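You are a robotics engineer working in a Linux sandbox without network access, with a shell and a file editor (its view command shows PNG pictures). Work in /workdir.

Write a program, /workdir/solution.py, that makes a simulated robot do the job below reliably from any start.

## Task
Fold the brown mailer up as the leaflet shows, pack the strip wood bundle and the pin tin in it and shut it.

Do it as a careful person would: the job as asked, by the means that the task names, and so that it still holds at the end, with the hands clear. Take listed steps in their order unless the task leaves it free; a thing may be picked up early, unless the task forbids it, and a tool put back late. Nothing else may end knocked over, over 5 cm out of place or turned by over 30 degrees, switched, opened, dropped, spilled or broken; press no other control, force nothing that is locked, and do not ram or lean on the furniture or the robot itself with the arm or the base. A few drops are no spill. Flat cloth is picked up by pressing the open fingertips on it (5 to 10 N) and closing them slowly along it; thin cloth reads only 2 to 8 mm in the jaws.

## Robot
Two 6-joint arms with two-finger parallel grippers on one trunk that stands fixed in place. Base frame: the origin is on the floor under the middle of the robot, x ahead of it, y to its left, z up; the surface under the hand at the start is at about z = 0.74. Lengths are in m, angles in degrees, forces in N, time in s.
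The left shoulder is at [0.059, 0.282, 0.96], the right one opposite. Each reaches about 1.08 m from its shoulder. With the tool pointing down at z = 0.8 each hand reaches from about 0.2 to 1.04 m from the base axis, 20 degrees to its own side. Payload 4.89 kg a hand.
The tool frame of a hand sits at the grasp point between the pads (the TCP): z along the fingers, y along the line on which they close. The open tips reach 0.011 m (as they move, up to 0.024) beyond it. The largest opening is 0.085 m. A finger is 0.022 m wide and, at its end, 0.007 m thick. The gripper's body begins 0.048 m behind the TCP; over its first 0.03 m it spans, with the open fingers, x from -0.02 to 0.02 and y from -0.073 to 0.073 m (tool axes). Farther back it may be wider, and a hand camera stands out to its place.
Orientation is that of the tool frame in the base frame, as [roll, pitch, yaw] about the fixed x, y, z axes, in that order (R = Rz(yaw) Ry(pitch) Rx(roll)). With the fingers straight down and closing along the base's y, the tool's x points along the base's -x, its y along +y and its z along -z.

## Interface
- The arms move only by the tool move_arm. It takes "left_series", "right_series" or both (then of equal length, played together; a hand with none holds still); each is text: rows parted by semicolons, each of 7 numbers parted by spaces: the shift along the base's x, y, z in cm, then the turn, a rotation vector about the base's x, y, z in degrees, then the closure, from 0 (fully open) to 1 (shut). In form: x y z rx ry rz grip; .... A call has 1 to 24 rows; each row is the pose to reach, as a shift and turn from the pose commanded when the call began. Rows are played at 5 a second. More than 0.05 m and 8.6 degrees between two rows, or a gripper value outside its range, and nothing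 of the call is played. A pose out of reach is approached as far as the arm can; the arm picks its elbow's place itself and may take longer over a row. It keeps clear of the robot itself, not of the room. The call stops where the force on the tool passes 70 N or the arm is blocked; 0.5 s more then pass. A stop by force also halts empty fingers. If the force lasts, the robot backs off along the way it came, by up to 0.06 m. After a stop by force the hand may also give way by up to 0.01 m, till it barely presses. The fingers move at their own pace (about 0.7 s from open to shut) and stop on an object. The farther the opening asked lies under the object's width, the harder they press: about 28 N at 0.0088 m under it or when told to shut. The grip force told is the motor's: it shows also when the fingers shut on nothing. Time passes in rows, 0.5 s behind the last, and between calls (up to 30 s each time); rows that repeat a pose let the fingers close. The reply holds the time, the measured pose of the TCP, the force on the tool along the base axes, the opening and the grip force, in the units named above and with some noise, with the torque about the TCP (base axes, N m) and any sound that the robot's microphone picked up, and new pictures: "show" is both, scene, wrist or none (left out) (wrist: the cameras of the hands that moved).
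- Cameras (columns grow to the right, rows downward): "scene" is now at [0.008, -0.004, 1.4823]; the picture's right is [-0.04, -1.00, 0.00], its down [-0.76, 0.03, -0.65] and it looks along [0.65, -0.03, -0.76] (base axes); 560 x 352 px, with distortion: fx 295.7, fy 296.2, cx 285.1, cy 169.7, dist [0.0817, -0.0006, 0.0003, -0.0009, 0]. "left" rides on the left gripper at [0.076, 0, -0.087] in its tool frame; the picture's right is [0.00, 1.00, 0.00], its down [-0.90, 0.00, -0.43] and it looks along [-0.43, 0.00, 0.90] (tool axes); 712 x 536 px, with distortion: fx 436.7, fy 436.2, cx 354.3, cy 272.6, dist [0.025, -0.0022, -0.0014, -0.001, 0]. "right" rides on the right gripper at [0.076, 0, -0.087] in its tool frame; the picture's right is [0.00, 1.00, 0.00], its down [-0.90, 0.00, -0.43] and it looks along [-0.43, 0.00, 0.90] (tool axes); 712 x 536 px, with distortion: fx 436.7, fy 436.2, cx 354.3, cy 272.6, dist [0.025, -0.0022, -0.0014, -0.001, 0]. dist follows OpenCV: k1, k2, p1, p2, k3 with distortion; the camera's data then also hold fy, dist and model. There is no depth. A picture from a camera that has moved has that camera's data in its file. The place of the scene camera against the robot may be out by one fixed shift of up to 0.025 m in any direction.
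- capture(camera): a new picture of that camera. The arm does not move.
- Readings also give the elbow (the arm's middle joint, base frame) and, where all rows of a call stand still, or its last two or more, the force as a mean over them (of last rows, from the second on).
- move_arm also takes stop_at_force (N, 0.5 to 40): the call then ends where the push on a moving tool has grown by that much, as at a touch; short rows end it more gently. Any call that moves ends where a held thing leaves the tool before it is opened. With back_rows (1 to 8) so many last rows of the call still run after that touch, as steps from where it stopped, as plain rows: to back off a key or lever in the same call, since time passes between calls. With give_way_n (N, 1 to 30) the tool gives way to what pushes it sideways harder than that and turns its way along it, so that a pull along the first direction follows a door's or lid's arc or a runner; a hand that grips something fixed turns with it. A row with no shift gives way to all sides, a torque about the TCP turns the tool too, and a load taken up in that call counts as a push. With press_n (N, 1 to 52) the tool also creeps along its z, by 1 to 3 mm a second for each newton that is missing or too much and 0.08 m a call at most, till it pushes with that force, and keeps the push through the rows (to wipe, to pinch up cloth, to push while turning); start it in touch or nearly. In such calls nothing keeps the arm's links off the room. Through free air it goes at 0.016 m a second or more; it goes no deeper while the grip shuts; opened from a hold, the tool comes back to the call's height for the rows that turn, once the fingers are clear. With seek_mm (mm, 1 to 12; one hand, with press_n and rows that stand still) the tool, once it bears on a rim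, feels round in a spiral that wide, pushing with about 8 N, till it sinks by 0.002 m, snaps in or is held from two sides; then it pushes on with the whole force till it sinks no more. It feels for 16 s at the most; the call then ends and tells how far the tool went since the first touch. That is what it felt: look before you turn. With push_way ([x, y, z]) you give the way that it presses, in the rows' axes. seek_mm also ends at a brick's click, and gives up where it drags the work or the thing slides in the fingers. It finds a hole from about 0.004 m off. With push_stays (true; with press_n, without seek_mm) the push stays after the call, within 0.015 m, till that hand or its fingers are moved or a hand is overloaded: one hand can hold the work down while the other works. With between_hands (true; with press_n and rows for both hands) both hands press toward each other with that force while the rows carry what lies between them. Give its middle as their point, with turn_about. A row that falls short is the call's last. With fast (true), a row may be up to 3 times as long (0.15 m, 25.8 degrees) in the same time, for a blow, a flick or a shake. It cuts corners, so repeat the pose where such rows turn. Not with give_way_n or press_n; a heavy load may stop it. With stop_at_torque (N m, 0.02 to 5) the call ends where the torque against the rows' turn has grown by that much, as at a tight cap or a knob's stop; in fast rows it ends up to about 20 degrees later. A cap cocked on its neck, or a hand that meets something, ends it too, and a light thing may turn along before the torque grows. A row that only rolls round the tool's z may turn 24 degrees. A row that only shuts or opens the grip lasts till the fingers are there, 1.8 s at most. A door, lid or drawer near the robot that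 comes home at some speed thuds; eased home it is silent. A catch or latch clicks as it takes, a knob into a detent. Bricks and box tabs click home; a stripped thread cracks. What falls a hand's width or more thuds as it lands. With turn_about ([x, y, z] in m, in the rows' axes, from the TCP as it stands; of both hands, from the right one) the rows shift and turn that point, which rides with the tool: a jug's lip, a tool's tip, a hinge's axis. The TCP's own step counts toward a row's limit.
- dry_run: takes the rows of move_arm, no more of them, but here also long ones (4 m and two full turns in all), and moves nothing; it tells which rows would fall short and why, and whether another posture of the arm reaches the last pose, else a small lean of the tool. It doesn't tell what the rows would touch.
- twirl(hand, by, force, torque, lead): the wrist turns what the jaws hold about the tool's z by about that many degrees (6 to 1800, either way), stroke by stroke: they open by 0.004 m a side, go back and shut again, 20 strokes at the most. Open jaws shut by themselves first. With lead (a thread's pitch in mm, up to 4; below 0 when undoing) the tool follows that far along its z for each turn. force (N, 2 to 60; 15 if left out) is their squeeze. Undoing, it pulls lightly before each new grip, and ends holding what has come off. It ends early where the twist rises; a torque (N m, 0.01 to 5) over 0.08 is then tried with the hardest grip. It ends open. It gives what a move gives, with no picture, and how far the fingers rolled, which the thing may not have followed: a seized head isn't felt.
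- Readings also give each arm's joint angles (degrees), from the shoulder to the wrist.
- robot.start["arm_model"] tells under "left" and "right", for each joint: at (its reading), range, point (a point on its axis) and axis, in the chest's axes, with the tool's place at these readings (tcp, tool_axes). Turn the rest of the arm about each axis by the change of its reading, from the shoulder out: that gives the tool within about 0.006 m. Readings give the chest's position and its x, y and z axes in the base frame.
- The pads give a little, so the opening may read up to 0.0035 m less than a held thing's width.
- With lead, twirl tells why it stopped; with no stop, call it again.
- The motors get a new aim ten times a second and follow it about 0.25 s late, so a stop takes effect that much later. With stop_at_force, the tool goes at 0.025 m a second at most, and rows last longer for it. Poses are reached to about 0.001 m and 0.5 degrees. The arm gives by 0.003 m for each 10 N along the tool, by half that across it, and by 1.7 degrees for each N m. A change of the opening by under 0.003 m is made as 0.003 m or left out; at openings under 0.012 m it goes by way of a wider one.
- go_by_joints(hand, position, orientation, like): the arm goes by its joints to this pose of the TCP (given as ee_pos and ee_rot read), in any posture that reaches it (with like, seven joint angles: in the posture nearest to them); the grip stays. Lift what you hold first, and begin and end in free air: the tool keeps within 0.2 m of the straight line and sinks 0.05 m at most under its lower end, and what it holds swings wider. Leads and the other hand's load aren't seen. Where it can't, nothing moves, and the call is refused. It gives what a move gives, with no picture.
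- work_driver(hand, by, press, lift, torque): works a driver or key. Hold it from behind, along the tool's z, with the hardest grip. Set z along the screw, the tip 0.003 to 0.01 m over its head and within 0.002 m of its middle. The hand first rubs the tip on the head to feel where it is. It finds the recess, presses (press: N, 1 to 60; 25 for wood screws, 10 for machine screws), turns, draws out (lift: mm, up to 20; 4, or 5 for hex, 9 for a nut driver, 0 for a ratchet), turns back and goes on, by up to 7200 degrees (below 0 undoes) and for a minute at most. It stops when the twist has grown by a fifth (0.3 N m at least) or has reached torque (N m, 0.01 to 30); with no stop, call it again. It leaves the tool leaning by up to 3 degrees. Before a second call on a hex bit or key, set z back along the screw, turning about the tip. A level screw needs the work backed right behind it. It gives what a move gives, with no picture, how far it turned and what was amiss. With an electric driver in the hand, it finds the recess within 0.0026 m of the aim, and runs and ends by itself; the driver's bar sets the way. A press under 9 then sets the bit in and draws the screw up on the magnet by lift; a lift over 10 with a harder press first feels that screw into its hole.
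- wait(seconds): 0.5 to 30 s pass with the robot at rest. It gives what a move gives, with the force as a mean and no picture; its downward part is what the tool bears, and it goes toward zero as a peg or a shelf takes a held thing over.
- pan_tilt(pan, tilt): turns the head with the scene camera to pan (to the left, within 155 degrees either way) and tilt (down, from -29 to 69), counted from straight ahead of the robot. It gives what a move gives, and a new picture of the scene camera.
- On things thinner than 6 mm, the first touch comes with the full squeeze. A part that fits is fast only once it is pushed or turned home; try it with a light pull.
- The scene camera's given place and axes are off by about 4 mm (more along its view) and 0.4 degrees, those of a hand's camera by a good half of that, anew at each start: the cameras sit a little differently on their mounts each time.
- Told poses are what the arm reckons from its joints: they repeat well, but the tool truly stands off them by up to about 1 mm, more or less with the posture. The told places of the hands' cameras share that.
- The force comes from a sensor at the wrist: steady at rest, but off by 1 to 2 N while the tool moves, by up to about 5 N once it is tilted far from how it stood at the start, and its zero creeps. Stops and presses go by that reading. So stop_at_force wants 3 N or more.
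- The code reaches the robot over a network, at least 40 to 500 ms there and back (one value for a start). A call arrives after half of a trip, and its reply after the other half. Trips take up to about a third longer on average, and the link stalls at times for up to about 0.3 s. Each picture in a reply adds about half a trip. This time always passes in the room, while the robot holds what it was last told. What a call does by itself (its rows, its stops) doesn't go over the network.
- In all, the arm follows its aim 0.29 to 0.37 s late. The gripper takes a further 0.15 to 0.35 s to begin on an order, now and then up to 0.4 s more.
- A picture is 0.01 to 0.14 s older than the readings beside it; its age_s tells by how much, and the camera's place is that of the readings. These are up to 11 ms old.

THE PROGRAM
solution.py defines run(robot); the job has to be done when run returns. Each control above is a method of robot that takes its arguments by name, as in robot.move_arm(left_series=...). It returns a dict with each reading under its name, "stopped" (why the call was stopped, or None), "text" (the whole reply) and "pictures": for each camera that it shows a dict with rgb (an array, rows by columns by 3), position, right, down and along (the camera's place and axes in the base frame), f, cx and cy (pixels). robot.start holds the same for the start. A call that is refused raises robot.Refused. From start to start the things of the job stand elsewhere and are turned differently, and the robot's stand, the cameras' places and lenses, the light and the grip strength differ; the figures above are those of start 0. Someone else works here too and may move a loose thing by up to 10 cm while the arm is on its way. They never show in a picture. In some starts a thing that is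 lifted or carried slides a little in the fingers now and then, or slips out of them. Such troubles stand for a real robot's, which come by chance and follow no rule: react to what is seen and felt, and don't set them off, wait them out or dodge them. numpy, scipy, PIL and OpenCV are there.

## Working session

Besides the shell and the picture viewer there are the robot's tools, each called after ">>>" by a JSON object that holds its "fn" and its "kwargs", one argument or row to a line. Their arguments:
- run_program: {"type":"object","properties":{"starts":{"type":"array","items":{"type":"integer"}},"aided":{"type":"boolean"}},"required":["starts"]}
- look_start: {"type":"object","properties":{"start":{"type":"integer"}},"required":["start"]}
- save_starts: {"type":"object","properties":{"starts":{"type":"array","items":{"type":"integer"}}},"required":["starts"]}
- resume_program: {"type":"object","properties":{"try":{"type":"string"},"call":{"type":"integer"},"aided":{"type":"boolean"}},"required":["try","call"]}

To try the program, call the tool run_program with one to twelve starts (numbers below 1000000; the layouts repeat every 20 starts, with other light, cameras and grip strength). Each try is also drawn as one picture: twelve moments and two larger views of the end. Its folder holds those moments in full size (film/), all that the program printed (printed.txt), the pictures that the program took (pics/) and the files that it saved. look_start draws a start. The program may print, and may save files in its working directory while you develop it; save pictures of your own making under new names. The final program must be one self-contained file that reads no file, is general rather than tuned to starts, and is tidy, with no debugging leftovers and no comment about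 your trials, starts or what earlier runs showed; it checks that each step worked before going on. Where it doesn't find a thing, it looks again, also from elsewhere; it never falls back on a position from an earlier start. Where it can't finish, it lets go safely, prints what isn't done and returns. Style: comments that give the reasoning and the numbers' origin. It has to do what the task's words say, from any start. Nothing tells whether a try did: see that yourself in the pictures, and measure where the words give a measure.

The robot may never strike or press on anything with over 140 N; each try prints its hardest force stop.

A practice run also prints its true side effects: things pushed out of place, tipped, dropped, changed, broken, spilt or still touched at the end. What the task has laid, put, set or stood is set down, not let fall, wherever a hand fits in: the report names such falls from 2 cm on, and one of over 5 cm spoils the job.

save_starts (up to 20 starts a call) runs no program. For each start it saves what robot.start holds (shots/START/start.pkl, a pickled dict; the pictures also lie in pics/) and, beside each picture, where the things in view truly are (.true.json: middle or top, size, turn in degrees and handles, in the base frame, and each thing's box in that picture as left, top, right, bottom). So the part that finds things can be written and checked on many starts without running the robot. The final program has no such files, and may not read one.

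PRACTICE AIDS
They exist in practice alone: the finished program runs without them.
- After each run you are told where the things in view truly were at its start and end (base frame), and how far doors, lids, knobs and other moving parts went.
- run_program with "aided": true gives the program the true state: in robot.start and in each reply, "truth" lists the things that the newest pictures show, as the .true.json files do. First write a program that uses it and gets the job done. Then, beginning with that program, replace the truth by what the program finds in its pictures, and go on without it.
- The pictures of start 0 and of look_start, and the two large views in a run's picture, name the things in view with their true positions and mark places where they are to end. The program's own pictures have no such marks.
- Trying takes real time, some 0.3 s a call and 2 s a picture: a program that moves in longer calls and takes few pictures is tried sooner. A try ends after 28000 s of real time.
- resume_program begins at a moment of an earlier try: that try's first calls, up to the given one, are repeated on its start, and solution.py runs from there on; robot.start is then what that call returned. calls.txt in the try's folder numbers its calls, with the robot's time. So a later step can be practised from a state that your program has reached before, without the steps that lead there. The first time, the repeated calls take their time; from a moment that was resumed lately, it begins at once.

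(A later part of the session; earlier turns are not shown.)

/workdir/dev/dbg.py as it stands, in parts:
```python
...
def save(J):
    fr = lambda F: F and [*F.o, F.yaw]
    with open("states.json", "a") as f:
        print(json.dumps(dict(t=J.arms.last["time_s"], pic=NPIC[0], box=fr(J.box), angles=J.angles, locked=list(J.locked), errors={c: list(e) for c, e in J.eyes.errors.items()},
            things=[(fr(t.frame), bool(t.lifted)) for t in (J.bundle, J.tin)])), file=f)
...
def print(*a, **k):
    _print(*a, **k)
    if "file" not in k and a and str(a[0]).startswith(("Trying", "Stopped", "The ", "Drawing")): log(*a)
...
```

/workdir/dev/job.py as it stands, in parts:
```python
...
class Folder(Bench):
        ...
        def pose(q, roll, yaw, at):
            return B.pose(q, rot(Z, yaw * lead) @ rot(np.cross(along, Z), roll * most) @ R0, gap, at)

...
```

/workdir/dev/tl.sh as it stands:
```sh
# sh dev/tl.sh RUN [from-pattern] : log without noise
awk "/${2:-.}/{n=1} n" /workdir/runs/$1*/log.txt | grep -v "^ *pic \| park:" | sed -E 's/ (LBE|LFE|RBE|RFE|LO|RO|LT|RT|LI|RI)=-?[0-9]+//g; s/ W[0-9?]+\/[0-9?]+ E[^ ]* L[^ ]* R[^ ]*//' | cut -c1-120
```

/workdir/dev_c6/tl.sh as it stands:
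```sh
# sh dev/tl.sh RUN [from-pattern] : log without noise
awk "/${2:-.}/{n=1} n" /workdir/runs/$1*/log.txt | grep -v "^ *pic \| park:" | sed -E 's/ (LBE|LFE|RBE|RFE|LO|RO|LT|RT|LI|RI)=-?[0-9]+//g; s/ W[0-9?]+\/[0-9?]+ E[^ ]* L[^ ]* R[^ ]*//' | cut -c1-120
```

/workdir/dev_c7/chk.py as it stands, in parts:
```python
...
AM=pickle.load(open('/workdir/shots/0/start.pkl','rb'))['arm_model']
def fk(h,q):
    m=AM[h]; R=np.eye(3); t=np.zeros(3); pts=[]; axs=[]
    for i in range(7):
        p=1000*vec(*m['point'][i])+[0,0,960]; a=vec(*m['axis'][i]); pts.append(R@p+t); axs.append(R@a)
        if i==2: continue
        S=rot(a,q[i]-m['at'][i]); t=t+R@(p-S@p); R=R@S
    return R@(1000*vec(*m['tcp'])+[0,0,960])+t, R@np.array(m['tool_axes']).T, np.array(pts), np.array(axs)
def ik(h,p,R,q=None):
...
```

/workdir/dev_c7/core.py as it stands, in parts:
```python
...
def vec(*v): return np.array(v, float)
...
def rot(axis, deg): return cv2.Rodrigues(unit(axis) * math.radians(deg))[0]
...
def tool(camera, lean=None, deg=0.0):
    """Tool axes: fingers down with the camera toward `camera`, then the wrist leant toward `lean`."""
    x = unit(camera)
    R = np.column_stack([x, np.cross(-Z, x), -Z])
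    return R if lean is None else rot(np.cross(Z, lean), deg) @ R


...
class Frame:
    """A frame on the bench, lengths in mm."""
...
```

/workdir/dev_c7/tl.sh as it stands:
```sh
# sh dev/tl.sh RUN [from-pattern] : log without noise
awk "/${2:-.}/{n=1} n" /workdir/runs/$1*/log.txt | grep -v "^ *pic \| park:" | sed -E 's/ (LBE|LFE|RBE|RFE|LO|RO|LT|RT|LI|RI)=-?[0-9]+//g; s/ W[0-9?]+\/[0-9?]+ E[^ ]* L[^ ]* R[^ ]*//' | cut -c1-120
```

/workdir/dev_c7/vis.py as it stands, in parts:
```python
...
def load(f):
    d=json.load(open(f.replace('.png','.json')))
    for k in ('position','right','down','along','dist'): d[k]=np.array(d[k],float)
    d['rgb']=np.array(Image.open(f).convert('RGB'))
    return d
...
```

>>> {"fn": "run_program", "kwargs": {
  "starts": [24,25,27,28,29,30],
  "aided": true
}}

```text
start 24: the program ran to its end; ended at 703 s after 359 calls; force stops 0; side effects: none; picture: runs/057_start24/film.png
truly, at the start (base frame, m): brown mailer middle [0.636, -0.137, 0.741], turned -92.0 degrees; strip wood bundle middle [0.724, 0.183, 0.749], turned 26.0 degrees; brown mailer inside top [0.64, -0.137, 0.743], turned -92.0 degrees; pin tin middle [0.698, -0.461, 0.749], turned -95.0 degrees; brown mailer left inner wall middle [0.643, 0.056, 0.741], turned to -0.0 degrees (shut 90.0, open 0.0); brown mailer left wall top middle [0.641, 0.023, 0.741], turned to -0.0 degrees (shut 90.0, open 0.0); brown mailer left outer wall middle [0.64, -0.011, 0.741], turned to -0.0 degrees (shut 90.0, open 0.0); brown mailer right inner wall middle [0.629, -0.33, 0.741], turned to -0.0 degrees (shut 90.0, open 0.0); brown mailer left back ear middle [0.72, -0.025, 0.741], turned to 0.0 degrees (shut 90.0, open 0.0); brown mailer right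 wall top middle [0.63, -0.297, 0.741], turned to -0.0 degrees (shut 90.0, open 0.0); brown mailer right outer wall middle [0.631, -0.263, 0.741], turned to -0.0 degrees (shut 90.0, open 0.0); brown mailer left front ear middle [0.559, -0.019, 0.741], turned to -0.0 degrees (shut 90.0, open 0.0); brown mailer right front ear middle [0.551, -0.249, 0.741], turned to -0.0 degrees (shut 90.0, open 0.0); brown mailer left lid wing middle [0.802, -0.036, 0.741], turned to 0.0 degrees (shut 90.0, open 0.0); brown mailer right back ear middle [0.712, -0.255, 0.741], turned to 0.0 degrees (shut 90.0, open 0.0); brown mailer right lid wing middle [0.794, -0.25, 0.741], turned to 0.0 degrees (shut 90.0, open 0.0)
truly, at the end (base frame, m): brown mailer left wall top middle [0.624, -0.027, 0.802], turned to 90.8 degrees (shut 90.0, open 0.0); brown mailer right wall top middle [0.625, -0.213, 0.802], turned to 93.8 degrees (shut 90.0, open 0.0); brown mailer left lid wing middle [0.625, -0.035, 0.778], turned to 89.0 degrees (shut 90.0, open 0.0); brown mailer right lid wing middle [0.627, -0.205, 0.778], turned to 89.0 degrees (shut 90.0, open 0.0); brown mailer right outer wall middle [0.625, -0.216, 0.772], turned to 89.6 degrees (shut 90.0, open 0.0); brown mailer left outer wall middle [0.624, -0.024, 0.772], turned to 89.5 degrees (shut 90.0, open 0.0); brown mailer left inner wall middle [0.624, -0.031, 0.773], turned to 88.5 degrees (shut 90.0, open 0.0); brown mailer right inner wall middle [0.625, -0.209, 0.772], turned to 85.5 degrees (shut 90.0, open 0.0); brown mailer lid middle [0.625, -0.12, 0.8], turned to 91.5 degrees (shut 90.0, open 0.0); brown mailer front wall middle [0.573, -0.121, 0.772], turned to 89.3 degrees (shut 90.0, open 0.0); brown mailer tuck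 flap middle [0.576, -0.121, 0.771], turned to 88.1 degrees (shut 90.0, open 0.0); brown mailer back wall middle [0.675, -0.12, 0.772], turned to 91.1 degrees (shut 90.0, open 0.0)
truly, parts that move: brown mailer left inner wall turns from 90 (shut) to 0 (open) degrees: -0 at the start, -0 to 110.4 on the way, 88.5 at the end; brown mailer left wall top turns from 90 (shut) to 0 (open) degrees: -0 at the start, -0 to 98.3 on the way, 90.8 at the end; brown mailer left outer wall turns from 90 (shut) to 0 (open) degrees: -0 at the start, -0 to 90.4 on the way, 89.5 at the end; brown mailer right inner wall turns from 90 (shut) to 0 (open) degrees: -0 at the start, -0 to 110.3 on the way, 85.5 at the end; brown mailer left back ear turns from 90 (shut) to 0 (open) degrees: 0 at the start, -78.8 to 166.4 on the way, 89.5 at the end; brown mailer right wall top turns from 90 (shut) to 0 (open) degrees: -0 at the start, -0 to 98.9 on the way, 93.8 at the end; brown mailer right outer wall turns from 90 (shut) to 0 (open) degrees: -0 at the start, -0 to 90.4 on the way, 89.6 at the end; brown mailer left front ear turns from 90 (shut) to 0 (open) degrees: -0 at the start, -77.2 to 158.3 on the way, 89.4 at the end
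Trying to pack the pin tin: the pin tin isn't in the fingers
The mailer is folded, packed and shut.

start 25: the program ran to its end; ended at 720 s after 330 calls; force stops 0; side effects: none; picture: runs/057_start25/film.png
truly, at the start (base frame, m): brown mailer middle [0.632, -0.063, 0.741], turned -102.0 degrees; strip wood bundle middle [0.733, 0.231, 0.749], turned 104.0 degrees; brown mailer inside top [0.636, -0.064, 0.743], turned -102.0 degrees; pin tin middle [0.669, -0.379, 0.749], turned -61.0 degrees; brown mailer right inner wall middle [0.594, -0.253, 0.741], turned to -0.0 degrees (shut 90.0, open 0.0); brown mailer right wall top middle [0.6, -0.22, 0.741], turned to -0.0 degrees (shut 90.0, open 0.0); brown mailer right outer wall middle [0.607, -0.187, 0.741], turned to -0.0 degrees (shut 90.0, open 0.0); brown mailer right back ear middle [0.688, -0.192, 0.741], turned to 0.0 degrees (shut 90.0, open 0.0); brown mailer right front ear middle [0.53, -0.16, 0.741], turned to -0.0 degrees (shut 90.0, open 0.0); brown mailer right lid wing middle [0.77, -0.2, 0.741], turned to 0.0 degrees (shut 90.0, open 0.0); brown mailer back wall middle [0.713, -0.08, 0.741], turned to -0.0 degrees (shut 90.0, open 0.0); brown mailer left front ear middle [0.576, 0.065, 0.741], turned to -0.0 degrees (shut 90.0, open 0.0); brown mailer left inner wall middle [0.671, 0.126, 0.741], turned to -0.0 degrees (shut 90.0, open 0.0); brown mailer front wall middle [0.552, -0.047, 0.741], turned to 0.0 degrees (shut 90.0, open 0.0); brown mailer left wall top middle [0.664, 0.094, 0.741], turned to -0.0 degrees (shut 90.0, open 0.0); brown mailer lid middle [0.791, -0.096, 0.741], turned to -0.0 degrees (shut 90.0, open 0.0)
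truly, at the end (base frame, m): brown mailer right wall top middle [0.628, -0.157, 0.802], turned to 93.5 degrees (shut 90.0, open 0.0); brown mailer left wall top middle [0.619, 0.029, 0.802], turned to 94.1 degrees (shut 90.0, open 0.0); brown mailer right lid wing middle [0.629, -0.149, 0.778], turned to 89.0 degrees (shut 90.0, open 0.0); brown mailer left lid wing middle [0.621, 0.021, 0.778], turned to 89.0 degrees (shut 90.0, open 0.0); brown mailer right outer wall middle [0.628, -0.16, 0.772], turned to 89.6 degrees (shut 90.0, open 0.0); brown mailer left outer wall middle [0.619, 0.032, 0.772], turned to 89.6 degrees (shut 90.0, open 0.0); brown mailer right inner wall middle [0.628, -0.153, 0.772], turned to 85.8 degrees (shut 90.0, open 0.0); brown mailer left inner wall middle [0.619, 0.025, 0.772], turned to 85.3 degrees (shut 90.0, open 0.0); brown mailer lid middle [0.624, -0.064, 0.8], turned to 91.5 degrees (shut 90.0, open 0.0); brown mailer front wall middle [0.572, -0.066, 0.772], turned to 89.3 degrees (shut 90.0, open 0.0); brown mailer tuck flap middle [0.575, -0.066, 0.771], turned to 88.1 degrees (shut 90.0, open 0.0); brown mailer back wall middle [0.674, -0.062, 0.772], turned to 91.1 degrees (shut 90.0, open 0.0)
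truly, parts that move: brown mailer right inner wall turns from 90 (shut) to 0 (open) degrees: -0 at the start, -0 to 110.3 on the way, 85.8 at the end; brown mailer right wall top turns from 90 (shut) to 0 (open) degrees: -0 at the start, -0 to 99.1 on the way, 93.5 at the end; brown mailer right outer wall turns from 90 (shut) to 0 (open) degrees: -0 at the start, -0 to 90.4 on the way, 89.6 at the end; brown mailer right back ear turns from 90 (shut) to 0 (open) degrees: 0 at the start, -78.6 to 160.8 on the way, 89.5 at the end; brown mailer right front ear turns from 90 (shut) to 0 (open) degrees: -0 at the start, -78.9 to 162 on the way, 89.5 at the end; brown mailer right lid wing turns from 90 (shut) to 0 (open) degrees: 0 at the start, -2.6 to 161.7 on the way, 89 at the end; brown mailer back wall turns from 90 (shut) to 0 (open) degrees: -0 at the start, -0 to 161.5 on the way, 91.1 at the end; brown mailer left front ear turns from 90 (shut) to 0 (open) degrees: -0 at the start, -77.2 to 157.7 on the way, 89.4 at the end
The mailer is folded, packed and shut.

start 27: the program ran to its end; ended at 641 s after 320 calls; force stops 0; side effects: none; picture: runs/057_start27/film.png
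truly, at the start (base frame, m): brown mailer middle [0.534, -0.074, 0.741], turned -94.0 degrees; strip wood bundle middle [0.604, 0.283, 0.749], turned -147.0 degrees; brown mailer inside top [0.538, -0.075, 0.743], turned -94.0 degrees; pin tin middle [0.572, -0.339, 0.749], turned -70.0 degrees; brown mailer right inner wall middle [0.521, -0.267, 0.741], turned to -0.0 degrees (shut 90.0, open 0.0); brown mailer right wall top middle [0.523, -0.234, 0.741], turned to -0.0 degrees (shut 90.0, open 0.0); brown mailer right outer wall middle [0.525, -0.201, 0.741], turned to -0.0 degrees (shut 90.0, open 0.0); brown mailer right back ear middle [0.606, -0.194, 0.741], turned to 0.0 degrees (shut 90.0, open 0.0); brown mailer right front ear middle [0.445, -0.184, 0.741], turned to -0.0 degrees (shut 90.0, open 0.0); brown mailer right lid wing middle [0.689, -0.192, 0.741], turned to 0.0 degrees (shut 90.0, open 0.0); brown mailer left inner wall middle [0.546, 0.119, 0.741], turned to -0.0 degrees (shut 90.0, open 0.0); brown mailer left wall top middle [0.544, 0.086, 0.741], turned to -0.0 degrees (shut 90.0, open 0.0); brown mailer back wall middle [0.616, -0.08, 0.741], turned to -0.0 degrees (shut 90.0, open 0.0); brown mailer left outer wall middle [0.542, 0.052, 0.741], turned to -0.0 degrees (shut 90.0, open 0.0); brown mailer left back ear middle [0.622, 0.035, 0.741], turned to 0.0 degrees (shut 90.0, open 0.0); brown mailer lid middle [0.696, -0.085, 0.741], turned to -0.0 degrees (shut 90.0, open 0.0)
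truly, at the end (base frame, m): brown mailer right wall top middle [0.547, -0.169, 0.802], turned to 93.7 degrees (shut 90.0, open 0.0); brown mailer left wall top middle [0.553, 0.016, 0.803], turned to 89.9 degrees (shut 90.0, open 0.0); brown mailer right lid wing middle [0.549, -0.162, 0.778], turned to 89.0 degrees (shut 90.0, open 0.0); brown mailer left lid wing middle [0.554, 0.008, 0.778], turned to 89.0 degrees (shut 90.0, open 0.0); brown mailer right outer wall middle [0.547, -0.173, 0.772], turned to 89.6 degrees (shut 90.0, open 0.0); brown mailer left outer wall middle [0.553, 0.019, 0.772], turned to 89.5 degrees (shut 90.0, open 0.0); brown mailer right inner wall middle [0.547, -0.166, 0.772], turned to 85.7 degrees (shut 90.0, open 0.0); brown mailer left inner wall middle [0.553, 0.012, 0.773], turned to 89.4 degrees (shut 90.0, open 0.0); brown mailer lid middle [0.55, -0.077, 0.8], turned to 91.5 degrees (shut 90.0, open 0.0); brown mailer front wall middle [0.498, -0.075, 0.772], turned to 89.3 degrees (shut 90.0, open 0.0); brown mailer tuck flap middle [0.501, -0.075, 0.771], turned to 88.1 degrees (shut 90.0, open 0.0); brown mailer back wall middle [0.601, -0.079, 0.772], turned to 91.1 degrees (shut 90.0, open 0.0)
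truly, parts that move: brown mailer right inner wall turns from 90 (shut) to 0 (open) degrees: -0 at the start, -0 to 110.1 on the way, 85.7 at the end; brown mailer right wall top turns from 90 (shut) to 0 (open) degrees: -0 at the start, -0 to 98.6 on the way, 93.7 at the end; brown mailer right outer wall turns from 90 (shut) to 0 (open) degrees: -0 at the start, -0 to 90.4 on the way, 89.6 at the end; brown mailer right back ear turns from 90 (shut) to 0 (open) degrees: 0 at the start, -78 to 160.2 on the way, 89.5 at the end; brown mailer right front ear turns from 90 (shut) to 0 (open) degrees: -0 at the start, -78.9 to 160.8 on the way, 89.5 at the end; brown mailer right lid wing turns from 90 (shut) to 0 (open) degrees: 0 at the start, -3 to 163.5 on the way, 89 at the end; brown mailer left inner wall turns from 90 (shut) to 0 (open) degrees: -0 at the start, -0 to 113.4 on the way, 89.4 at the end; brown mailer left wall top turns from 90 (shut) to 0 (open) degrees: -0 at the start, -0 to 89.9 on the way, 89.9 at the end
The mailer is folded, packed and shut.

start 28: the program ran to its end; ended at 327 s after 180 calls; force stops 0; side effects: none; picture: runs/057_start28/film.png
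truly, at the start (base frame, m): brown mailer middle [0.645, -0.105, 0.741], turned -117.0 degrees; strip wood bundle middle [0.702, 0.224, 0.749], turned 10.0 degrees; brown mailer inside top [0.648, -0.107, 0.743], turned -117.0 degrees; pin tin middle [0.649, -0.343, 0.749], turned -117.0 degrees; brown mailer right lid wing middle [0.742, -0.273, 0.741], turned to 0.0 degrees (shut 90.0, open 0.0); brown mailer right back ear middle [0.665, -0.244, 0.741], turned to 0.0 degrees (shut 90.0, open 0.0); brown mailer right inner wall middle [0.558, -0.277, 0.741], turned to -0.0 degrees (shut 90.0, open 0.0); brown mailer left front ear middle [0.624, 0.034, 0.741], turned to -0.0 degrees (shut 90.0, open 0.0); brown mailer right wall top middle [0.572, -0.248, 0.741], turned to -0.0 degrees (shut 90.0, open 0.0); brown mailer right outer wall middle [0.588, -0.218, 0.741], turned to -0.0 degrees (shut 90.0, open 0.0); brown mailer left inner wall middle [0.732, 0.068, 0.741], turned to -0.0 degrees (shut 90.0, open 0.0); brown mailer left wall top middle [0.717, 0.038, 0.741], turned to -0.0 degrees (shut 90.0, open 0.0); brown mailer left outer wall middle [0.702, 0.008, 0.741], turned to -0.0 degrees (shut 90.0, open 0.0); brown mailer front wall middle [0.572, -0.068, 0.741], turned to 0.0 degrees (shut 90.0, open 0.0); brown mailer lid middle [0.79, -0.178, 0.741], turned to -0.0 degrees (shut 90.0, open 0.0); brown mailer tuck flap middle [0.858, -0.212, 0.741], turned to -0.0 degrees (shut 90.0, open 0.0)
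truly, at the end (base frame, m): brown mailer middle [0.615, -0.108, 0.741], turned -90.0 degrees; strip wood bundle middle [0.702, 0.261, 0.749], turned 10.0 degrees; brown mailer inside top [0.619, -0.108, 0.743], turned -90.0 degrees; pin tin middle [0.647, -0.43, 0.749], turned -117.0 degrees; brown mailer right lid wing middle [0.712, -0.216, 0.837], turned to 1.3 degrees (shut 90.0, open 0.0); brown mailer left lid wing middle [0.714, -0.002, 0.837], turned to 0.0 degrees (shut 90.0, open 0.0); brown mailer left front ear middle [0.581, -0.012, 0.774], turned to 82.4 degrees (shut 90.0, open 0.0); brown mailer right front ear middle [0.544, -0.218, 0.768], turned to -39.1 degrees (shut 90.0, open 0.0); brown mailer tuck flap middle [0.767, -0.109, 0.892], turned to -0.0 degrees (shut 90.0, open 0.0); brown mailer left back ear middle [0.651, -0.015, 0.774], turned to 88.6 degrees (shut 90.0, open 0.0); brown mailer lid middle [0.713, -0.109, 0.837], turned to -34.2 degrees (shut 90.0, open 0.0); brown mailer right back ear middle [0.685, -0.219, 0.768], turned to -37.0 degrees (shut 90.0, open 0.0); brown mailer right inner wall middle [0.614, -0.301, 0.742], turned to -0.0 degrees (shut 90.0, open 0.0); brown mailer left inner wall middle [0.617, 0.085, 0.742], turned to -0.0 degrees (shut 90.0, open 0.0); brown mailer right wall top middle [0.614, -0.268, 0.742], turned to -0.0 degrees (shut 90.0, open 0.0); brown mailer left wall top middle [0.616, 0.052, 0.742], turned to -0.0 degrees (shut 90.0, open 0.0)
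truly, parts that move: brown mailer right lid wing turns from 90 (shut) to 0 (open) degrees: 0 at the start, -2.5 to 6.4 on the way, 1.3 at the end; brown mailer right back ear turns from 90 (shut) to 0 (open) degrees: 0 at the start, -78 to 0 on the way, -37 at the end; brown mailer right inner wall turns from 90 (shut) to 0 (open) degrees: -0 at the start, -0 to -0 on the way, -0 at the end; brown mailer left front ear turns from 90 (shut) to 0 (open) degrees: -0 at the start, -76.8 to 159.4 on the way, 82.4 at the end; brown mailer right wall top turns from 90 (shut) to 0 (open) degrees: -0 at the start, -0 to -0 on the way, -0 at the end; brown mailer right outer wall turns from 90 (shut) to 0 (open) degrees: -0 at the start, -0 to 0.1 on the way, 0 at the end; brown mailer left inner wall turns from 90 (shut) to 0 (open) degrees: -0 at the start, -0 to -0 on the way, -0 at the end; brown mailer left wall top turns from 90 (shut) to 0 (open) degrees: -0 at the start, -0 to -0 on the way, -0 at the end
  STOP ear stopped in row 16 (right hand): the arm was blocked; the commanded pose is now the me
Trying to fold the right ears in: stopped in row 16 (right hand): the arm was blocked; the commanded pose is now the measured one
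  STOP let_go stopped in row 2 (right hand): the arm was blocked; the commanded pose is now the mea
Drawing the right hand back: stopped in row 2 (right hand): the arm was blocked; the commanded pose is now the measured one
  STOP ear stopped in row 17 (right hand): the arm was blocked; the commanded pose is now the me
Trying to fold the right ears in: stopped in row 17 (right hand): the arm was blocked; the commanded pose is now the measured one
  STOP let_go stopped in row 2 (right hand): the arm was blocked (forearm on something outside); th
Drawing the right hand back: stopped in row 2 (right hand): the arm was blocked (forearm on something outside); the commanded pose is now the measured one
  STOP let_go stopped in row 2 (right hand): the arm was blocked (forearm on something outside); th
Drawing the right hand back: stopped in row 2 (right hand): the arm was blocked (forearm on something outside); the commanded pose is now the measured one
  STOP let_go stopped in row 2 (right hand): the arm was blocked (forearm on something outside); th
Drawing the right hand back: stopped in row 2 (right hand): the arm was blocked (forearm on something outside); the commanded pose is now the measured one
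  STOP ear stopped in row 16 (right hand): the arm was blocked; the commanded pose is now the me
Trying to fold the right ears in: stopped in row 16 (right hand): the arm was blocked; the commanded pose is now the measured one
  STOP ear stopped in row 16 (right hand): the arm was blocked; the commanded pose is now the me
Trying to fold the right ears in: stopped in row 16 (right hand): the arm was blocked; the commanded pose is now the measured one
Stopped: four tries weren't enough to fold the right ears in. Not done: fold the right ears in, lift the left side wall, lift the right side wall, lock the left side wall, lock the right side wall, fold the left wing, fold the right wing, pack the strip wood bundle, push the bundle to the back wall, pack the pin tin, fold the tuck flap, raise the lid, lead the wings inside, shut the lid.

start 29: the program ran to its end; ended at 691 s after 330 calls; force stops 0; side effects: none; picture: runs/057_start29/film.png
truly, at the start (base frame, m): brown mailer middle [0.499, -0.092, 0.741], turned -131.0 degrees; strip wood bundle middle [0.564, 0.256, 0.749], turned -60.0 degrees; brown mailer inside top [0.502, -0.095, 0.743], turned -131.0 degrees; pin tin middle [0.518, -0.335, 0.749], turned -81.0 degrees; brown mailer left front ear middle [0.514, 0.047, 0.741], turned to -0.0 degrees (shut 90.0, open 0.0); brown mailer left inner wall middle [0.626, 0.053, 0.741], turned to -0.0 degrees (shut 90.0, open 0.0); brown mailer left wall top middle [0.605, 0.028, 0.741], turned to -0.0 degrees (shut 90.0, open 0.0); brown mailer left outer wall middle [0.582, 0.002, 0.741], turned to -0.0 degrees (shut 90.0, open 0.0); brown mailer right lid wing middle [0.55, -0.28, 0.741], turned to 0.0 degrees (shut 90.0, open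 0.0); brown mailer front wall middle [0.437, -0.038, 0.741], turned to 0.0 degrees (shut 90.0, open 0.0); brown mailer left back ear middle [0.635, -0.059, 0.741], turned to 0.0 degrees (shut 90.0, open 0.0); brown mailer right back ear middle [0.483, -0.232, 0.741], turned to 0.0 degrees (shut 90.0, open 0.0); brown mailer tuck flap middle [0.678, -0.251, 0.741], turned to -0.0 degrees (shut 90.0, open 0.0); brown mailer lid middle [0.62, -0.2, 0.741], turned to -0.0 degrees (shut 90.0, open 0.0); brown mailer back wall middle [0.56, -0.147, 0.741], turned to -0.0 degrees (shut 90.0, open 0.0); brown mailer left lid wing middle [0.691, -0.12, 0.741], turned to 0.0 degrees (shut 90.0, open 0.0)
truly, at the end (base frame, m): brown mailer right wall top middle [0.514, -0.184, 0.802], turned to 93.9 degrees (shut 90.0, open 0.0); brown mailer left wall top middle [0.51, 0.001, 0.802], turned to 94.1 degrees (shut 90.0, open 0.0); brown mailer right lid wing middle [0.515, -0.176, 0.778], turned to 89.0 degrees (shut 90.0, open 0.0); brown mailer left lid wing middle [0.512, -0.006, 0.778], turned to 89.0 degrees (shut 90.0, open 0.0); brown mailer right outer wall middle [0.514, -0.187, 0.772], turned to 89.6 degrees (shut 90.0, open 0.0); brown mailer left outer wall middle [0.51, 0.005, 0.772], turned to 89.6 degrees (shut 90.0, open 0.0); brown mailer right inner wall middle [0.514, -0.18, 0.772], turned to 85.4 degrees (shut 90.0, open 0.0); brown mailer left inner wall middle [0.51, -0.002, 0.772], turned to 85.2 degrees (shut 90.0, open 0.0); brown mailer lid middle [0.513, -0.091, 0.8], turned to 91.5 degrees (shut 90.0, open 0.0); brown mailer front wall middle [0.46, -0.093, 0.772], turned to 89.3 degrees (shut 90.0, open 0.0); brown mailer tuck flap middle [0.463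, -0.092, 0.771], turned to 88.1 degrees (shut 90.0, open 0.0); brown mailer back wall middle [0.563, -0.09, 0.772], turned to 91.1 degrees (shut 90.0, open 0.0)
truly, parts that move: brown mailer left front ear turns from 90 (shut) to 0 (open) degrees: -0 at the start, -75.2 to 161 on the way, 89.5 at the end; brown mailer left inner wall turns from 90 (shut) to 0 (open) degrees: -0 at the start, -0 to 110.4 on the way, 85.2 at the end; brown mailer left wall top turns from 90 (shut) to 0 (open) degrees: -0 at the start, -0 to 98.6 on the way, 94.1 at the end; brown mailer left outer wall turns from 90 (shut) to 0 (open) degrees: -0 at the start, -0 to 90.4 on the way, 89.6 at the end; brown mailer right lid wing turns from 90 (shut) to 0 (open) degrees: 0 at the start, -2.7 to 160.1 on the way, 89 at the end; brown mailer front wall turns from 90 (shut) to 0 (open) degrees: 0 at the start, 0 to 161.4 on the way, 89.3 at the end; brown mailer left back ear turns from 90 (shut) to 0 (open) degrees: 0 at the start, -78.9 to 163.8 on the way, 89.5 at the end; brown mailer right back ear turns from 90 (shut) to 0 (open) degrees: 0 at the start, -78.9 to 158.1 on the way, 89.5 at the end
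The mailer is folded, packed and shut.

start 30: the program ran to its end; ended at 721 s after 345 calls; force stops 0; side effects: none; picture: runs/057_start30/film.png
truly, at the start (base frame, m): brown mailer middle [0.698, 0.056, 0.741], turned -131.0 degrees; strip wood bundle middle [0.669, 0.276, 0.749], turned -63.0 degrees; brown mailer inside top [0.701, 0.053, 0.743], turned -131.0 degrees; pin tin middle [0.712, -0.343, 0.749], turned -103.0 degrees; brown mailer right inner wall middle [0.571, -0.09, 0.741], turned to -0.0 degrees (shut 90.0, open 0.0); brown mailer right back ear middle [0.684, -0.084, 0.741], turned to 0.0 degrees (shut 90.0, open 0.0); brown mailer right wall top middle [0.593, -0.065, 0.741], turned to -0.0 degrees (shut 90.0, open 0.0); brown mailer front wall middle [0.636, 0.109, 0.741], turned to 0.0 degrees (shut 90.0, open 0.0); brown mailer left front ear middle [0.712, 0.196, 0.741], turned to -0.0 degrees (shut 90.0, open 0.0); brown mailer right lid wing middle [0.751, -0.131, 0.741], turned to 0.0 degrees (shut 90.0, open 0.0); brown mailer right outer wall middle [0.615, -0.04, 0.741], turned to -0.0 degrees (shut 90.0, open 0.0); brown mailer right front ear middle [0.562, 0.022, 0.741], turned to -0.0 degrees (shut 90.0, open 0.0); brown mailer left outer wall middle [0.781, 0.152, 0.741], turned to -0.0 degrees (shut 90.0, open 0.0); brown mailer back wall middle [0.76, 0.002, 0.741], turned to -0.0 degrees (shut 90.0, open 0.0); brown mailer left wall top middle [0.803, 0.177, 0.741], turned to -0.0 degrees (shut 90.0, open 0.0); brown mailer lid middle [0.821, -0.051, 0.741], turned to -0.0 degrees (shut 90.0, open 0.0)
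truly, at the end (base frame, m): brown mailer left wall top middle [0.615, 0.147, 0.803], turned to 88.9 degrees (shut 90.0, open 0.0); brown mailer right wall top middle [0.615, -0.038, 0.802], turned to 94.0 degrees (shut 90.0, open 0.0); brown mailer left lid wing middle [0.617, 0.139, 0.778], turned to 89.0 degrees (shut 90.0, open 0.0); brown mailer right lid wing middle [0.616, -0.03, 0.778], turned to 89.0 degrees (shut 90.0, open 0.0); brown mailer left outer wall middle [0.615, 0.151, 0.772], turned to 89.5 degrees (shut 90.0, open 0.0); brown mailer right outer wall middle [0.615, -0.041, 0.772], turned to 89.6 degrees (shut 90.0, open 0.0); brown mailer left inner wall middle [0.615, 0.143, 0.773], turned to 90.5 degrees (shut 90.0, open 0.0); brown mailer right inner wall middle [0.615, -0.034, 0.772], turned to 85.3 degrees (shut 90.0, open 0.0); brown mailer lid middle [0.615, 0.055, 0.8], turned to 91.5 degrees (shut 90.0, open 0.0); brown mailer front wall middle [0.563, 0.055, 0.772], turned to 89.3 degrees (shut 90.0, open 0.0); brown mailer tuck flap middle [0.566, 0.055, 0.771], turned to 88.1 degrees (shut 90.0, open 0.0); brown mailer back wall middle [0.666, 0.054, 0.772], turned to 91.1 degrees (shut 90.0, open 0.0)
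truly, parts that move: brown mailer right inner wall turns from 90 (shut) to 0 (open) degrees: -0 at the start, -0 to 110 on the way, 85.3 at the end; brown mailer right back ear turns from 90 (shut) to 0 (open) degrees: 0 at the start, -78.4 to 159.9 on the way, 89.5 at the end; brown mailer right wall top turns from 90 (shut) to 0 (open) degrees: -0 at the start, -0 to 99.3 on the way, 94 at the end; brown mailer front wall turns from 90 (shut) to 0 (open) degrees: 0 at the start, 0 to 161.6 on the way, 89.3 at the end; brown mailer left front ear turns from 90 (shut) to 0 (open) degrees: -0 at the start, -76.3 to 157.4 on the way, 89.4 at the end; brown mailer right lid wing turns from 90 (shut) to 0 (open) degrees: 0 at the start, 0 to 159.2 on the way, 89 at the end; brown mailer right outer wall turns from 90 (shut) to 0 (open) degrees: -0 at the start, -0 to 90.4 on the way, 89.6 at the end; brown mailer right front ear turns from 90 (shut) to 0 (open) degrees: -0 at the start, -78.9 to 160.7 on the way, 89.5 at the end
The mailer is folded, packed and shut.
```

```bash
cd /workdir; sh dev/tl.sh 057_start28 "===== fold the right ears" | head -40; cat dev/chk.py; for r in runs/057*; do grep -E "Trying|fits" $r/log.txt | cut -c1-140| head -3; done
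```

```text
===== fold the right ears in
  234 hold:631 l -47.2 -3.7 105.1 F 0 -0 -1 g0.0  B=80 F=80 lid=-34 RW=1
  235 hold:634 l -48.2 -3.7 12.3 F -0 -1 1 g0.0  B=80 F=80 lid=-34
  237 hold:635 T l -48.1 -3.7 5.0 F 1 -1 2 g0.0 | B=80 F=80 lid=-34
  239 hold:637 P l -48.2 -3.6 4.2 F -3 -7 24 g0.0  B=80 F=80 lid=-34
  243 ear:774 r 163.6 -107.9 132.8 F 1 1 -1 g0.0 | B=80 F=80 lid=-34
  STOP ear stopped in row 16 (right hand): the arm was blocked; the commanded pose is now the me
  TXT the right forearm leant on something, up to 45 N
Trying to fold the right ears in: stopped in row 16 (right hand): the arm was blocked; the commanded pose is now the mea
  244 let_go:1163 r 165.8 -108.0 134.0 F 1 1 -1 g0.0 | B=80 F=80 lid=-34
  STOP let_go stopped in row 2 (right hand): the arm was blocked; the commanded pose is now the mea
  TXT the right forearm leant on something, up to 24 N
Drawing the right hand back: stopped in row 2 (right hand): the arm was blocked; the commanded pose is now the measured 
  246 let_go:1163 r 199.5 -111.1 171.3 F 0 1 -1 g0.0  B=80 F=80 lid=-34
  TXT the right forearm leant on something, up to 16 N
  250 let_go:1163 l -58.5 -3.9 54.2 F 0 -1 -1 g0.0  B=80 F=80 lid=-34
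   resync left [-0.1 -0.3 11.2]
 254 0.96 613,-107,-90 G0/1 LF-34/0 
     true 613,-107,-90 G0/1 LF-34/0 str [-369.   86.    9.] pin [323.  37.   9.]
===== fold the right ears in
  258 hold:631 l -48.3 -3.7 104.4 F -0 -1 0 g0.0  B=80 F=80 lid=-34 RW=1
  260 hold:634 l -48.0 -3.6 11.9 F -0 -1 0 g0.0  B=80 F=80 lid=-34
  262 hold:635 T l -48.1 -3.6 5.0 F 1 -1 1 g0.0 | B=80 F=80 lid=-34
  263 hold:637 P l -48.1 -3.7 4.3 F -2 -8 26 g0.0  B=80 F=80 lid=-34
  268 ear:774 r 161.0 -108.3 126.4 F 0 1 -1 g0.0 | B=80 F=80 lid=-34
  STOP ear stopped in row 17 (right hand): the arm was blocked; the commanded pose is now the me
  TXT the right forearm leant on something, up to 82 N
  TXT hardest press of base, trunk or arm so far: 78 N
Trying to fold the right ears in: stopped in row 17 (right hand): the arm was blocked; the commanded pose is now the mea
  269 let_go:1163 r 162.2 -107.9 128.8 F 1 1 -1 g0.0 | B=80 F=80 lid=-34
  STOP let_go stopped in row 2 (right hand): the arm was blocked (forearm on something outside); th
  TXT the right forearm leant on something, up to 70 N
  TXT hardest press of base, trunk or arm so far: 78 N
Drawing the right hand back: stopped in row 2 (right hand): the arm was blocked (forearm on something outside); the comm
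  270 let_go:1163 r 163.7 -108.9 129.9 F 1 1 -0 g0.0 | B=80 F=80 lid=-34
  STOP let_go stopped in row 2 (right hand): the arm was blocked (forearm on something outside); th
  TXT the right forearm leant on something, up to 58 N
  TXT hardest press of base, trunk or arm so far: 78 N
Drawing the right hand back: stopped in row 2 (right hand): the arm was blocked (forearm on something outside); the comm
  270 let_go:1163 r 164.2 -110.1 131.0 F 1 1 -1 g0.0 | B=80 F=80 lid=-34
# offline clearance + kinematics
import pickle, json, sys
exec(open('/workdir/dev/core.py').read()); exec(open('/workdir/dev/model.py').read())
def grip_boxes(o):
    zt=reach(o); g=o/2; Bx=[]
    def box(n,x,y,z): Bx.append((n,np.eye(3),vec(np.mean(x),np.mean(y),np.mean(z)),vec(np.ptp(x),np.ptp(y),np.ptp(z))/2))
    for s in (-1,1):
        box('tip',(-11,11),(s*g,s*(g+6.5)),(zt-5,zt)); box('fing',(-11,11),(s*g,s*(g+12.5)),(zt-39,zt-5))
        a=vec(0,s*(g+12.5),zt-39); b=vec(0,s*(62+11*o/85),-65); d=unit(b-a); n=np.cross(X,d); n*=-np.sign(n[1]*s)
        Bx.append(('link',np.column_stack([X,n,d]),(a+b)/2+7*n,vec(16,7,np.linalg.norm(b-a)/2)))
    box('knuckle',(-16,16),(-62-8*o/85,62+8*o/85),(-85,-65)); box('palm',(-20,20),(-37,37),(-100,-48)); box('base',(-35,35),(-35,35),(-260,-100))
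    box('box',(-56,-34),(-22,22),(-122,-82)); box('cam',(63,98),(-18,18),(-116,-83)); box('brk',(30,70),(-15,15),(-125,-105))
    return Bx
def sdf(P,pose):
    p,R,o=pose; Q=(P-p)@R; out={}
    for n,S,c,h in grip_boxes(o):
        d=np.abs((Q-c)@S)-h; v=np.linalg.norm(np.maximum(d,0),axis=1)+np.minimum(d.max(1),0)
        out[n]=np.minimum(out.get(n,1e9),v)
    return out
def grip_pts(pose):
    p,R,o=pose; P=[]
    for n,S,c,h in grip_boxes(o):
        g=np.stack(np.meshgrid(*[np.linspace(-x,x,max(2,int(x/3))) for x in h]),-1).reshape(-1,3); P.append(g@S.T+c)
    return np.concatenate(P)@R.T+p
FLAT={}
for n,(_,_,_,ol) in PANELS.items():
    ol=np.array(ol,np.float32); lo,hi=ol.min(0),ol.max(0)
    g=[(a,b) for a in np.arange(lo[0],hi[0],3) for b in np.arange(lo[1],hi[1],3) if cv2.pointPolygonTest(ol,(float(a),float(b)),False)>=0]
    for a,b in zip(ol,np.roll(ol,-1,0)): g+=list(np.linspace(a,b,int(np.linalg.norm(b-a)/1.5)+2))
    FLAT[n]=np.c_[np.array(g),np.full(len(g),HALF)]
def clear(pose,angles,oth=None,lim=8):
    res=[]
    for n,(R,t) in placed(angles).items():
        d={k:v.min()-HALF for k,v in sdf(FLAT[n]@R.T+t,pose).items()}
        ks=[k for k in d if d[k]<lim]
        if ks: res.append(n+':'+','.join('%s%.0f'%(k,d[k]) for k in ks))
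    G=grip_pts(pose)
    if G[:,2].min()<lim: res.append('floor%.0f'%G[:,2].min())
    if oth is not None:
        d={k:v.min() for k,v in sdf(G,oth).items()}; k=min(d,key=d.get); res.append('other %s%.0f'%(k,d[k]))
    return ' | '.join(res)
AM=pickle.load(open('/workdir/shots/0/start.pkl','rb'))['arm_model']
def fk(h,q):
    m=AM[h]; R=np.eye(3); t=np.zeros(3); pts=[]; axs=[]
    for i in range(7):
        p=1000*vec(*m['point'][i])+[0,0,960]; a=vec(*m['axis'][i]); pts.append(R@p+t); axs.append(R@a)
        if i==2: continue
        S=rot(a,q[i]-m['at'][i]); t=t+R@(p-S@p); R=R@S
    return R@(1000*vec(*m['tcp'])+[0,0,960])+t, R@np.array(m['tool_axes']).T, np.array(pts), np.array(axs)
def ik(h,p,R,q=None):
    q=vec(*AM[h]['at']) if q is None else q.copy()
    for it in range(200):
        c,S,pts,axs=fk(h,q); e=np.r_[(p-c)/300,Rot.from_matrix(R@S.T).as_rotvec()]
        if np.abs(e).max()<1e-4: break
        if np.linalg.norm(e)>.2: e*=.2/np.linalg.norm(e)
        J=np.r_[np.cross(axs,c-pts).T/300,axs.T]
        q+=np.degrees(J.T@np.linalg.solve(J@J.T+1e-4*np.eye(6),e))
    return q,np.abs(e).max()<1e-3
def layouts():
    for i in range(20):
        m=[t for t in json.load(open(f'/workdir/shots/{i}/pics/000_scene.true.json'))['things'] if t['name']=='brown mailer'][0]
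        yield i,Frame([1000*m['centre'][0],1000*m['centre'][1],740],m['yaw'])
def caps(h,q):
    c,S,P,A=fk(h,q); a1=A[1]
    e2=P[3]+a1*np.dot(P[4]-P[3],a1); 
    return [(P[3],P[4],45),(P[4],P[5],50),(P[5],P[6],50),(P[5],P[5]+unit(P[5]-P[6])*40,45),(P[6]-S[:,2]*30,c-S[:,2]*110,42)]
def capd(Ca,Cb):
    t=np.linspace(0,1,15)[:,None]
    return min(np.linalg.norm((a+(b-a)*t)[:,None]-(c+(d-c)*t)[None],axis=2).min()-r-s for a,b,r in Ca for c,d,s in Cb)
def kin(tag,poses):
    """poses: hand -> pose in the box frame"""
    Q={h:[] for h in poses}; D=[]; low=[]; bad=[]
    for i,B in layouts():
        C={}
        for h,(p,R,o) in poses.items():
            q,ok=ik(h,B.out(p),B.R@R); Q[h].append(q); C[h]=caps(h,q)
            rg=np.array(AM[h]['range'])
            if not ok or ((q<rg[:,0]+5)|(q>rg[:,1]-5))[[0,1,3,4,5,6]].any() or abs(sin(q[5]))<.2: bad.append((i,h[0],q.round().astype(int).tolist()))
            low.append((min(min(a[2],b[2])-r for a,b,r in C[h][:4])-740,i))
        if len(C)==2: D.append((capd(C['left'],C['right']),i))
    print(tag,' '.join('%s j4 %.0f..%.0f j5 %.0f..%.0f j6 %.0f..%.0f j7 %.0f..%.0f'%(h[0],*np.c_[np.min(q,0),np.max(q,0)][3:].ravel()) for h,q in Q.items()),'low %.0f@%d'%min(low),'arms %.0f@%d'%min(D) if D else '',bad[:3],len(bad))
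O=Frame([0,0,0],0)
Trying to pack the pin tin: the pin tin isn't in the fingers
Trying to fold the right ears in: stopped in row 16 (right hand): the arm was blocked; the commanded pose is now the measured one
Trying to fold the right ears in: stopped in row 17 (right hand): the arm was blocked; the commanded pose is now the measured one
Trying to fold the right ears in: stopped in row 16 (right hand): the arm was blocked; the commanded pose is now the measured one
```

View /workdir/runs/057_start28/film.png

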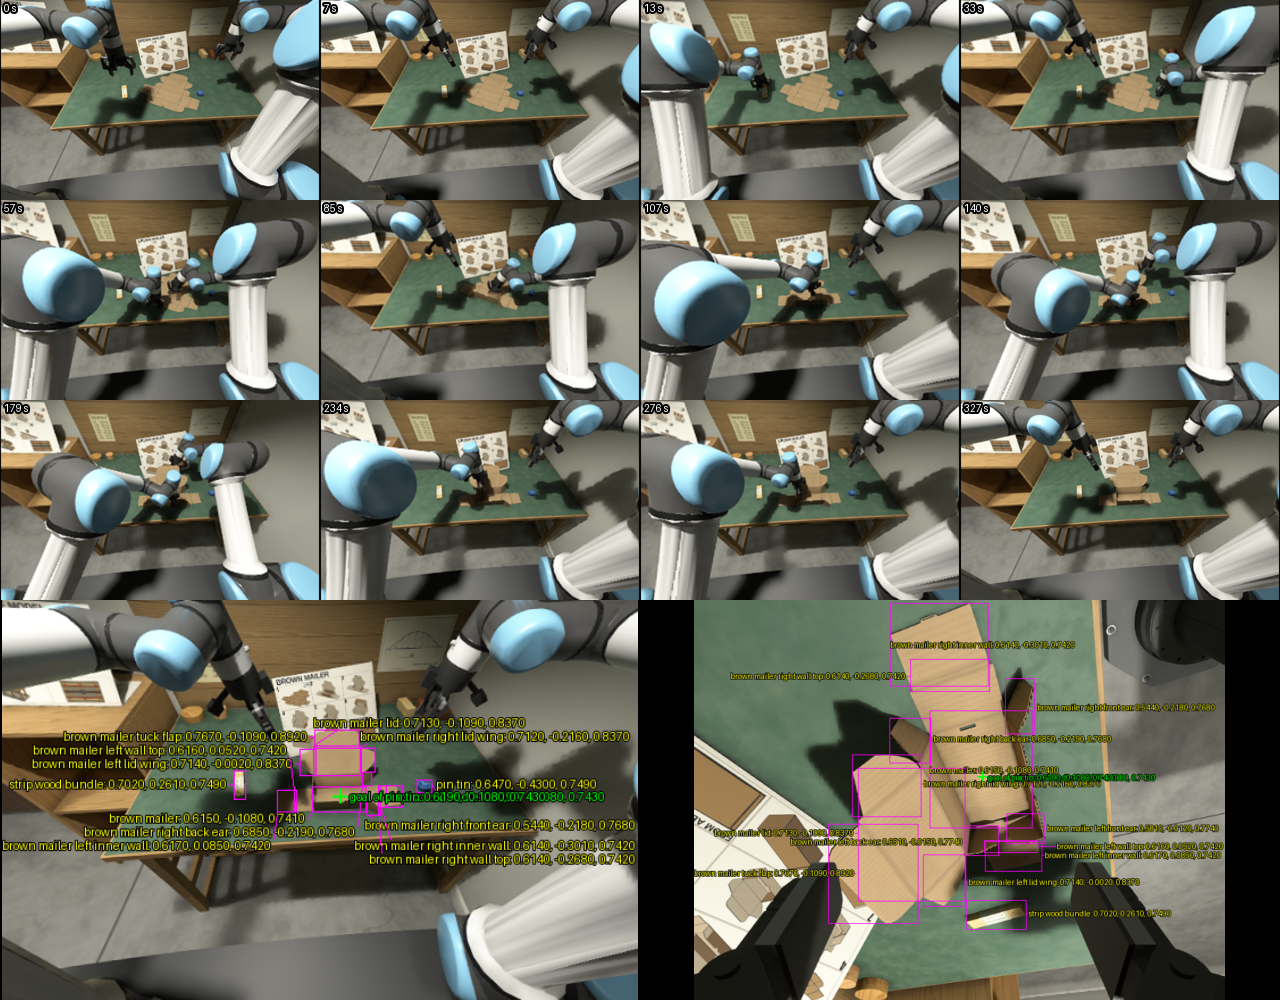

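```bash
cd /workdir && grep -l "leant on\|hardest press" runs/*/log.txt runs/*/printed.txt 2>/dev/null; grep -h "TXT" runs/05[47]*/log.txt | sed -E 's/[0-9.]+/N/g' | sort | uniq -c | sort -rn | head; cat > tmp/k1.py <<'E'
exec(open('/workdir/dev/chk.py').read())
B=Frame((613,-107,740),-90)
R=rot(Z,-5)@tool(-V,U,42)
p,S,o=B.pose(vec(163.6,-107.9,132.8),R)
q,ok=ik('right',p,S); print(q.round(),ok); c,S,P,A=fk('right',q); print(P.round(),A.round(2))
print(AM['right']['range'])
E
python3 tmp/k1.py; python3 -c "
import json
print([ (t['name'],t.get('centre'),t.get('size')) for t in json.load(open('/workdir/shots/8/pics/000_scene.true.json'))['things'] if 'mailer' not in t['name']])
print(json.load(open('/workdir/shots/8/pics/000_scene.true.json')).keys())"
python3 - <<'E'
from PIL import Image
import numpy as np
ims=[np.array(Image.open(f'/workdir/shots/{i}/pics/000_scene.png').convert('RGB').resize((392,246))) for i in range(20)]
Image.fromarray(np.vstack([np.hstack(ims[4*r:4*r+4]) for r in range(5)])).save('/workdir/tmp/a.png')
E
```

```text
runs/057_start28/log.txt
     28   TXT hardest press of base, trunk or arm so far: N N
     16   TXT heard: click
     12   TXT the right forearm leant on something, up to N N
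      2   TXT right hand out of reach, approached as far as the arm can: row N (row N: the arm can't take that pose from this posture; short by N m and N degree
[-22.   6.   0. 131. 122.  50. -22.] True
[[  60. -420.  960.]
 [ 111. -292.  960.]
 [ 111. -292.  960.]
 [ 105. -430. 1383.]
 [ 353. -530. 1096.]
 [ 400. -412. 1096.]
 [ 495. -381.  996.]] [[ 0.    0.    1.  ]
 [ 0.37  0.93  0.  ]
 [ 0.    0.    0.  ]
 [ 0.37  0.93 -0.  ]
 [-0.37 -0.93  0.  ]
 [-0.9   0.36  0.25]
 [ 0.06  0.67 -0.74]]
[[-170.0, 170.0], [-95.0, 112.0], [0.0, 0.0], [2.0, 164.0], [-66.0, 273.0], [-170.0, 170.0], [-175.0, 175.0]]
[('strip wood bundle', [0.702, 0.224, 0.749], [0.13, 0.036, 0.017]), ('pin tin', [0.649, -0.343, 0.749], [0.05, 0.05, 0.018])]
dict_keys(['time_s', 'things'])
```

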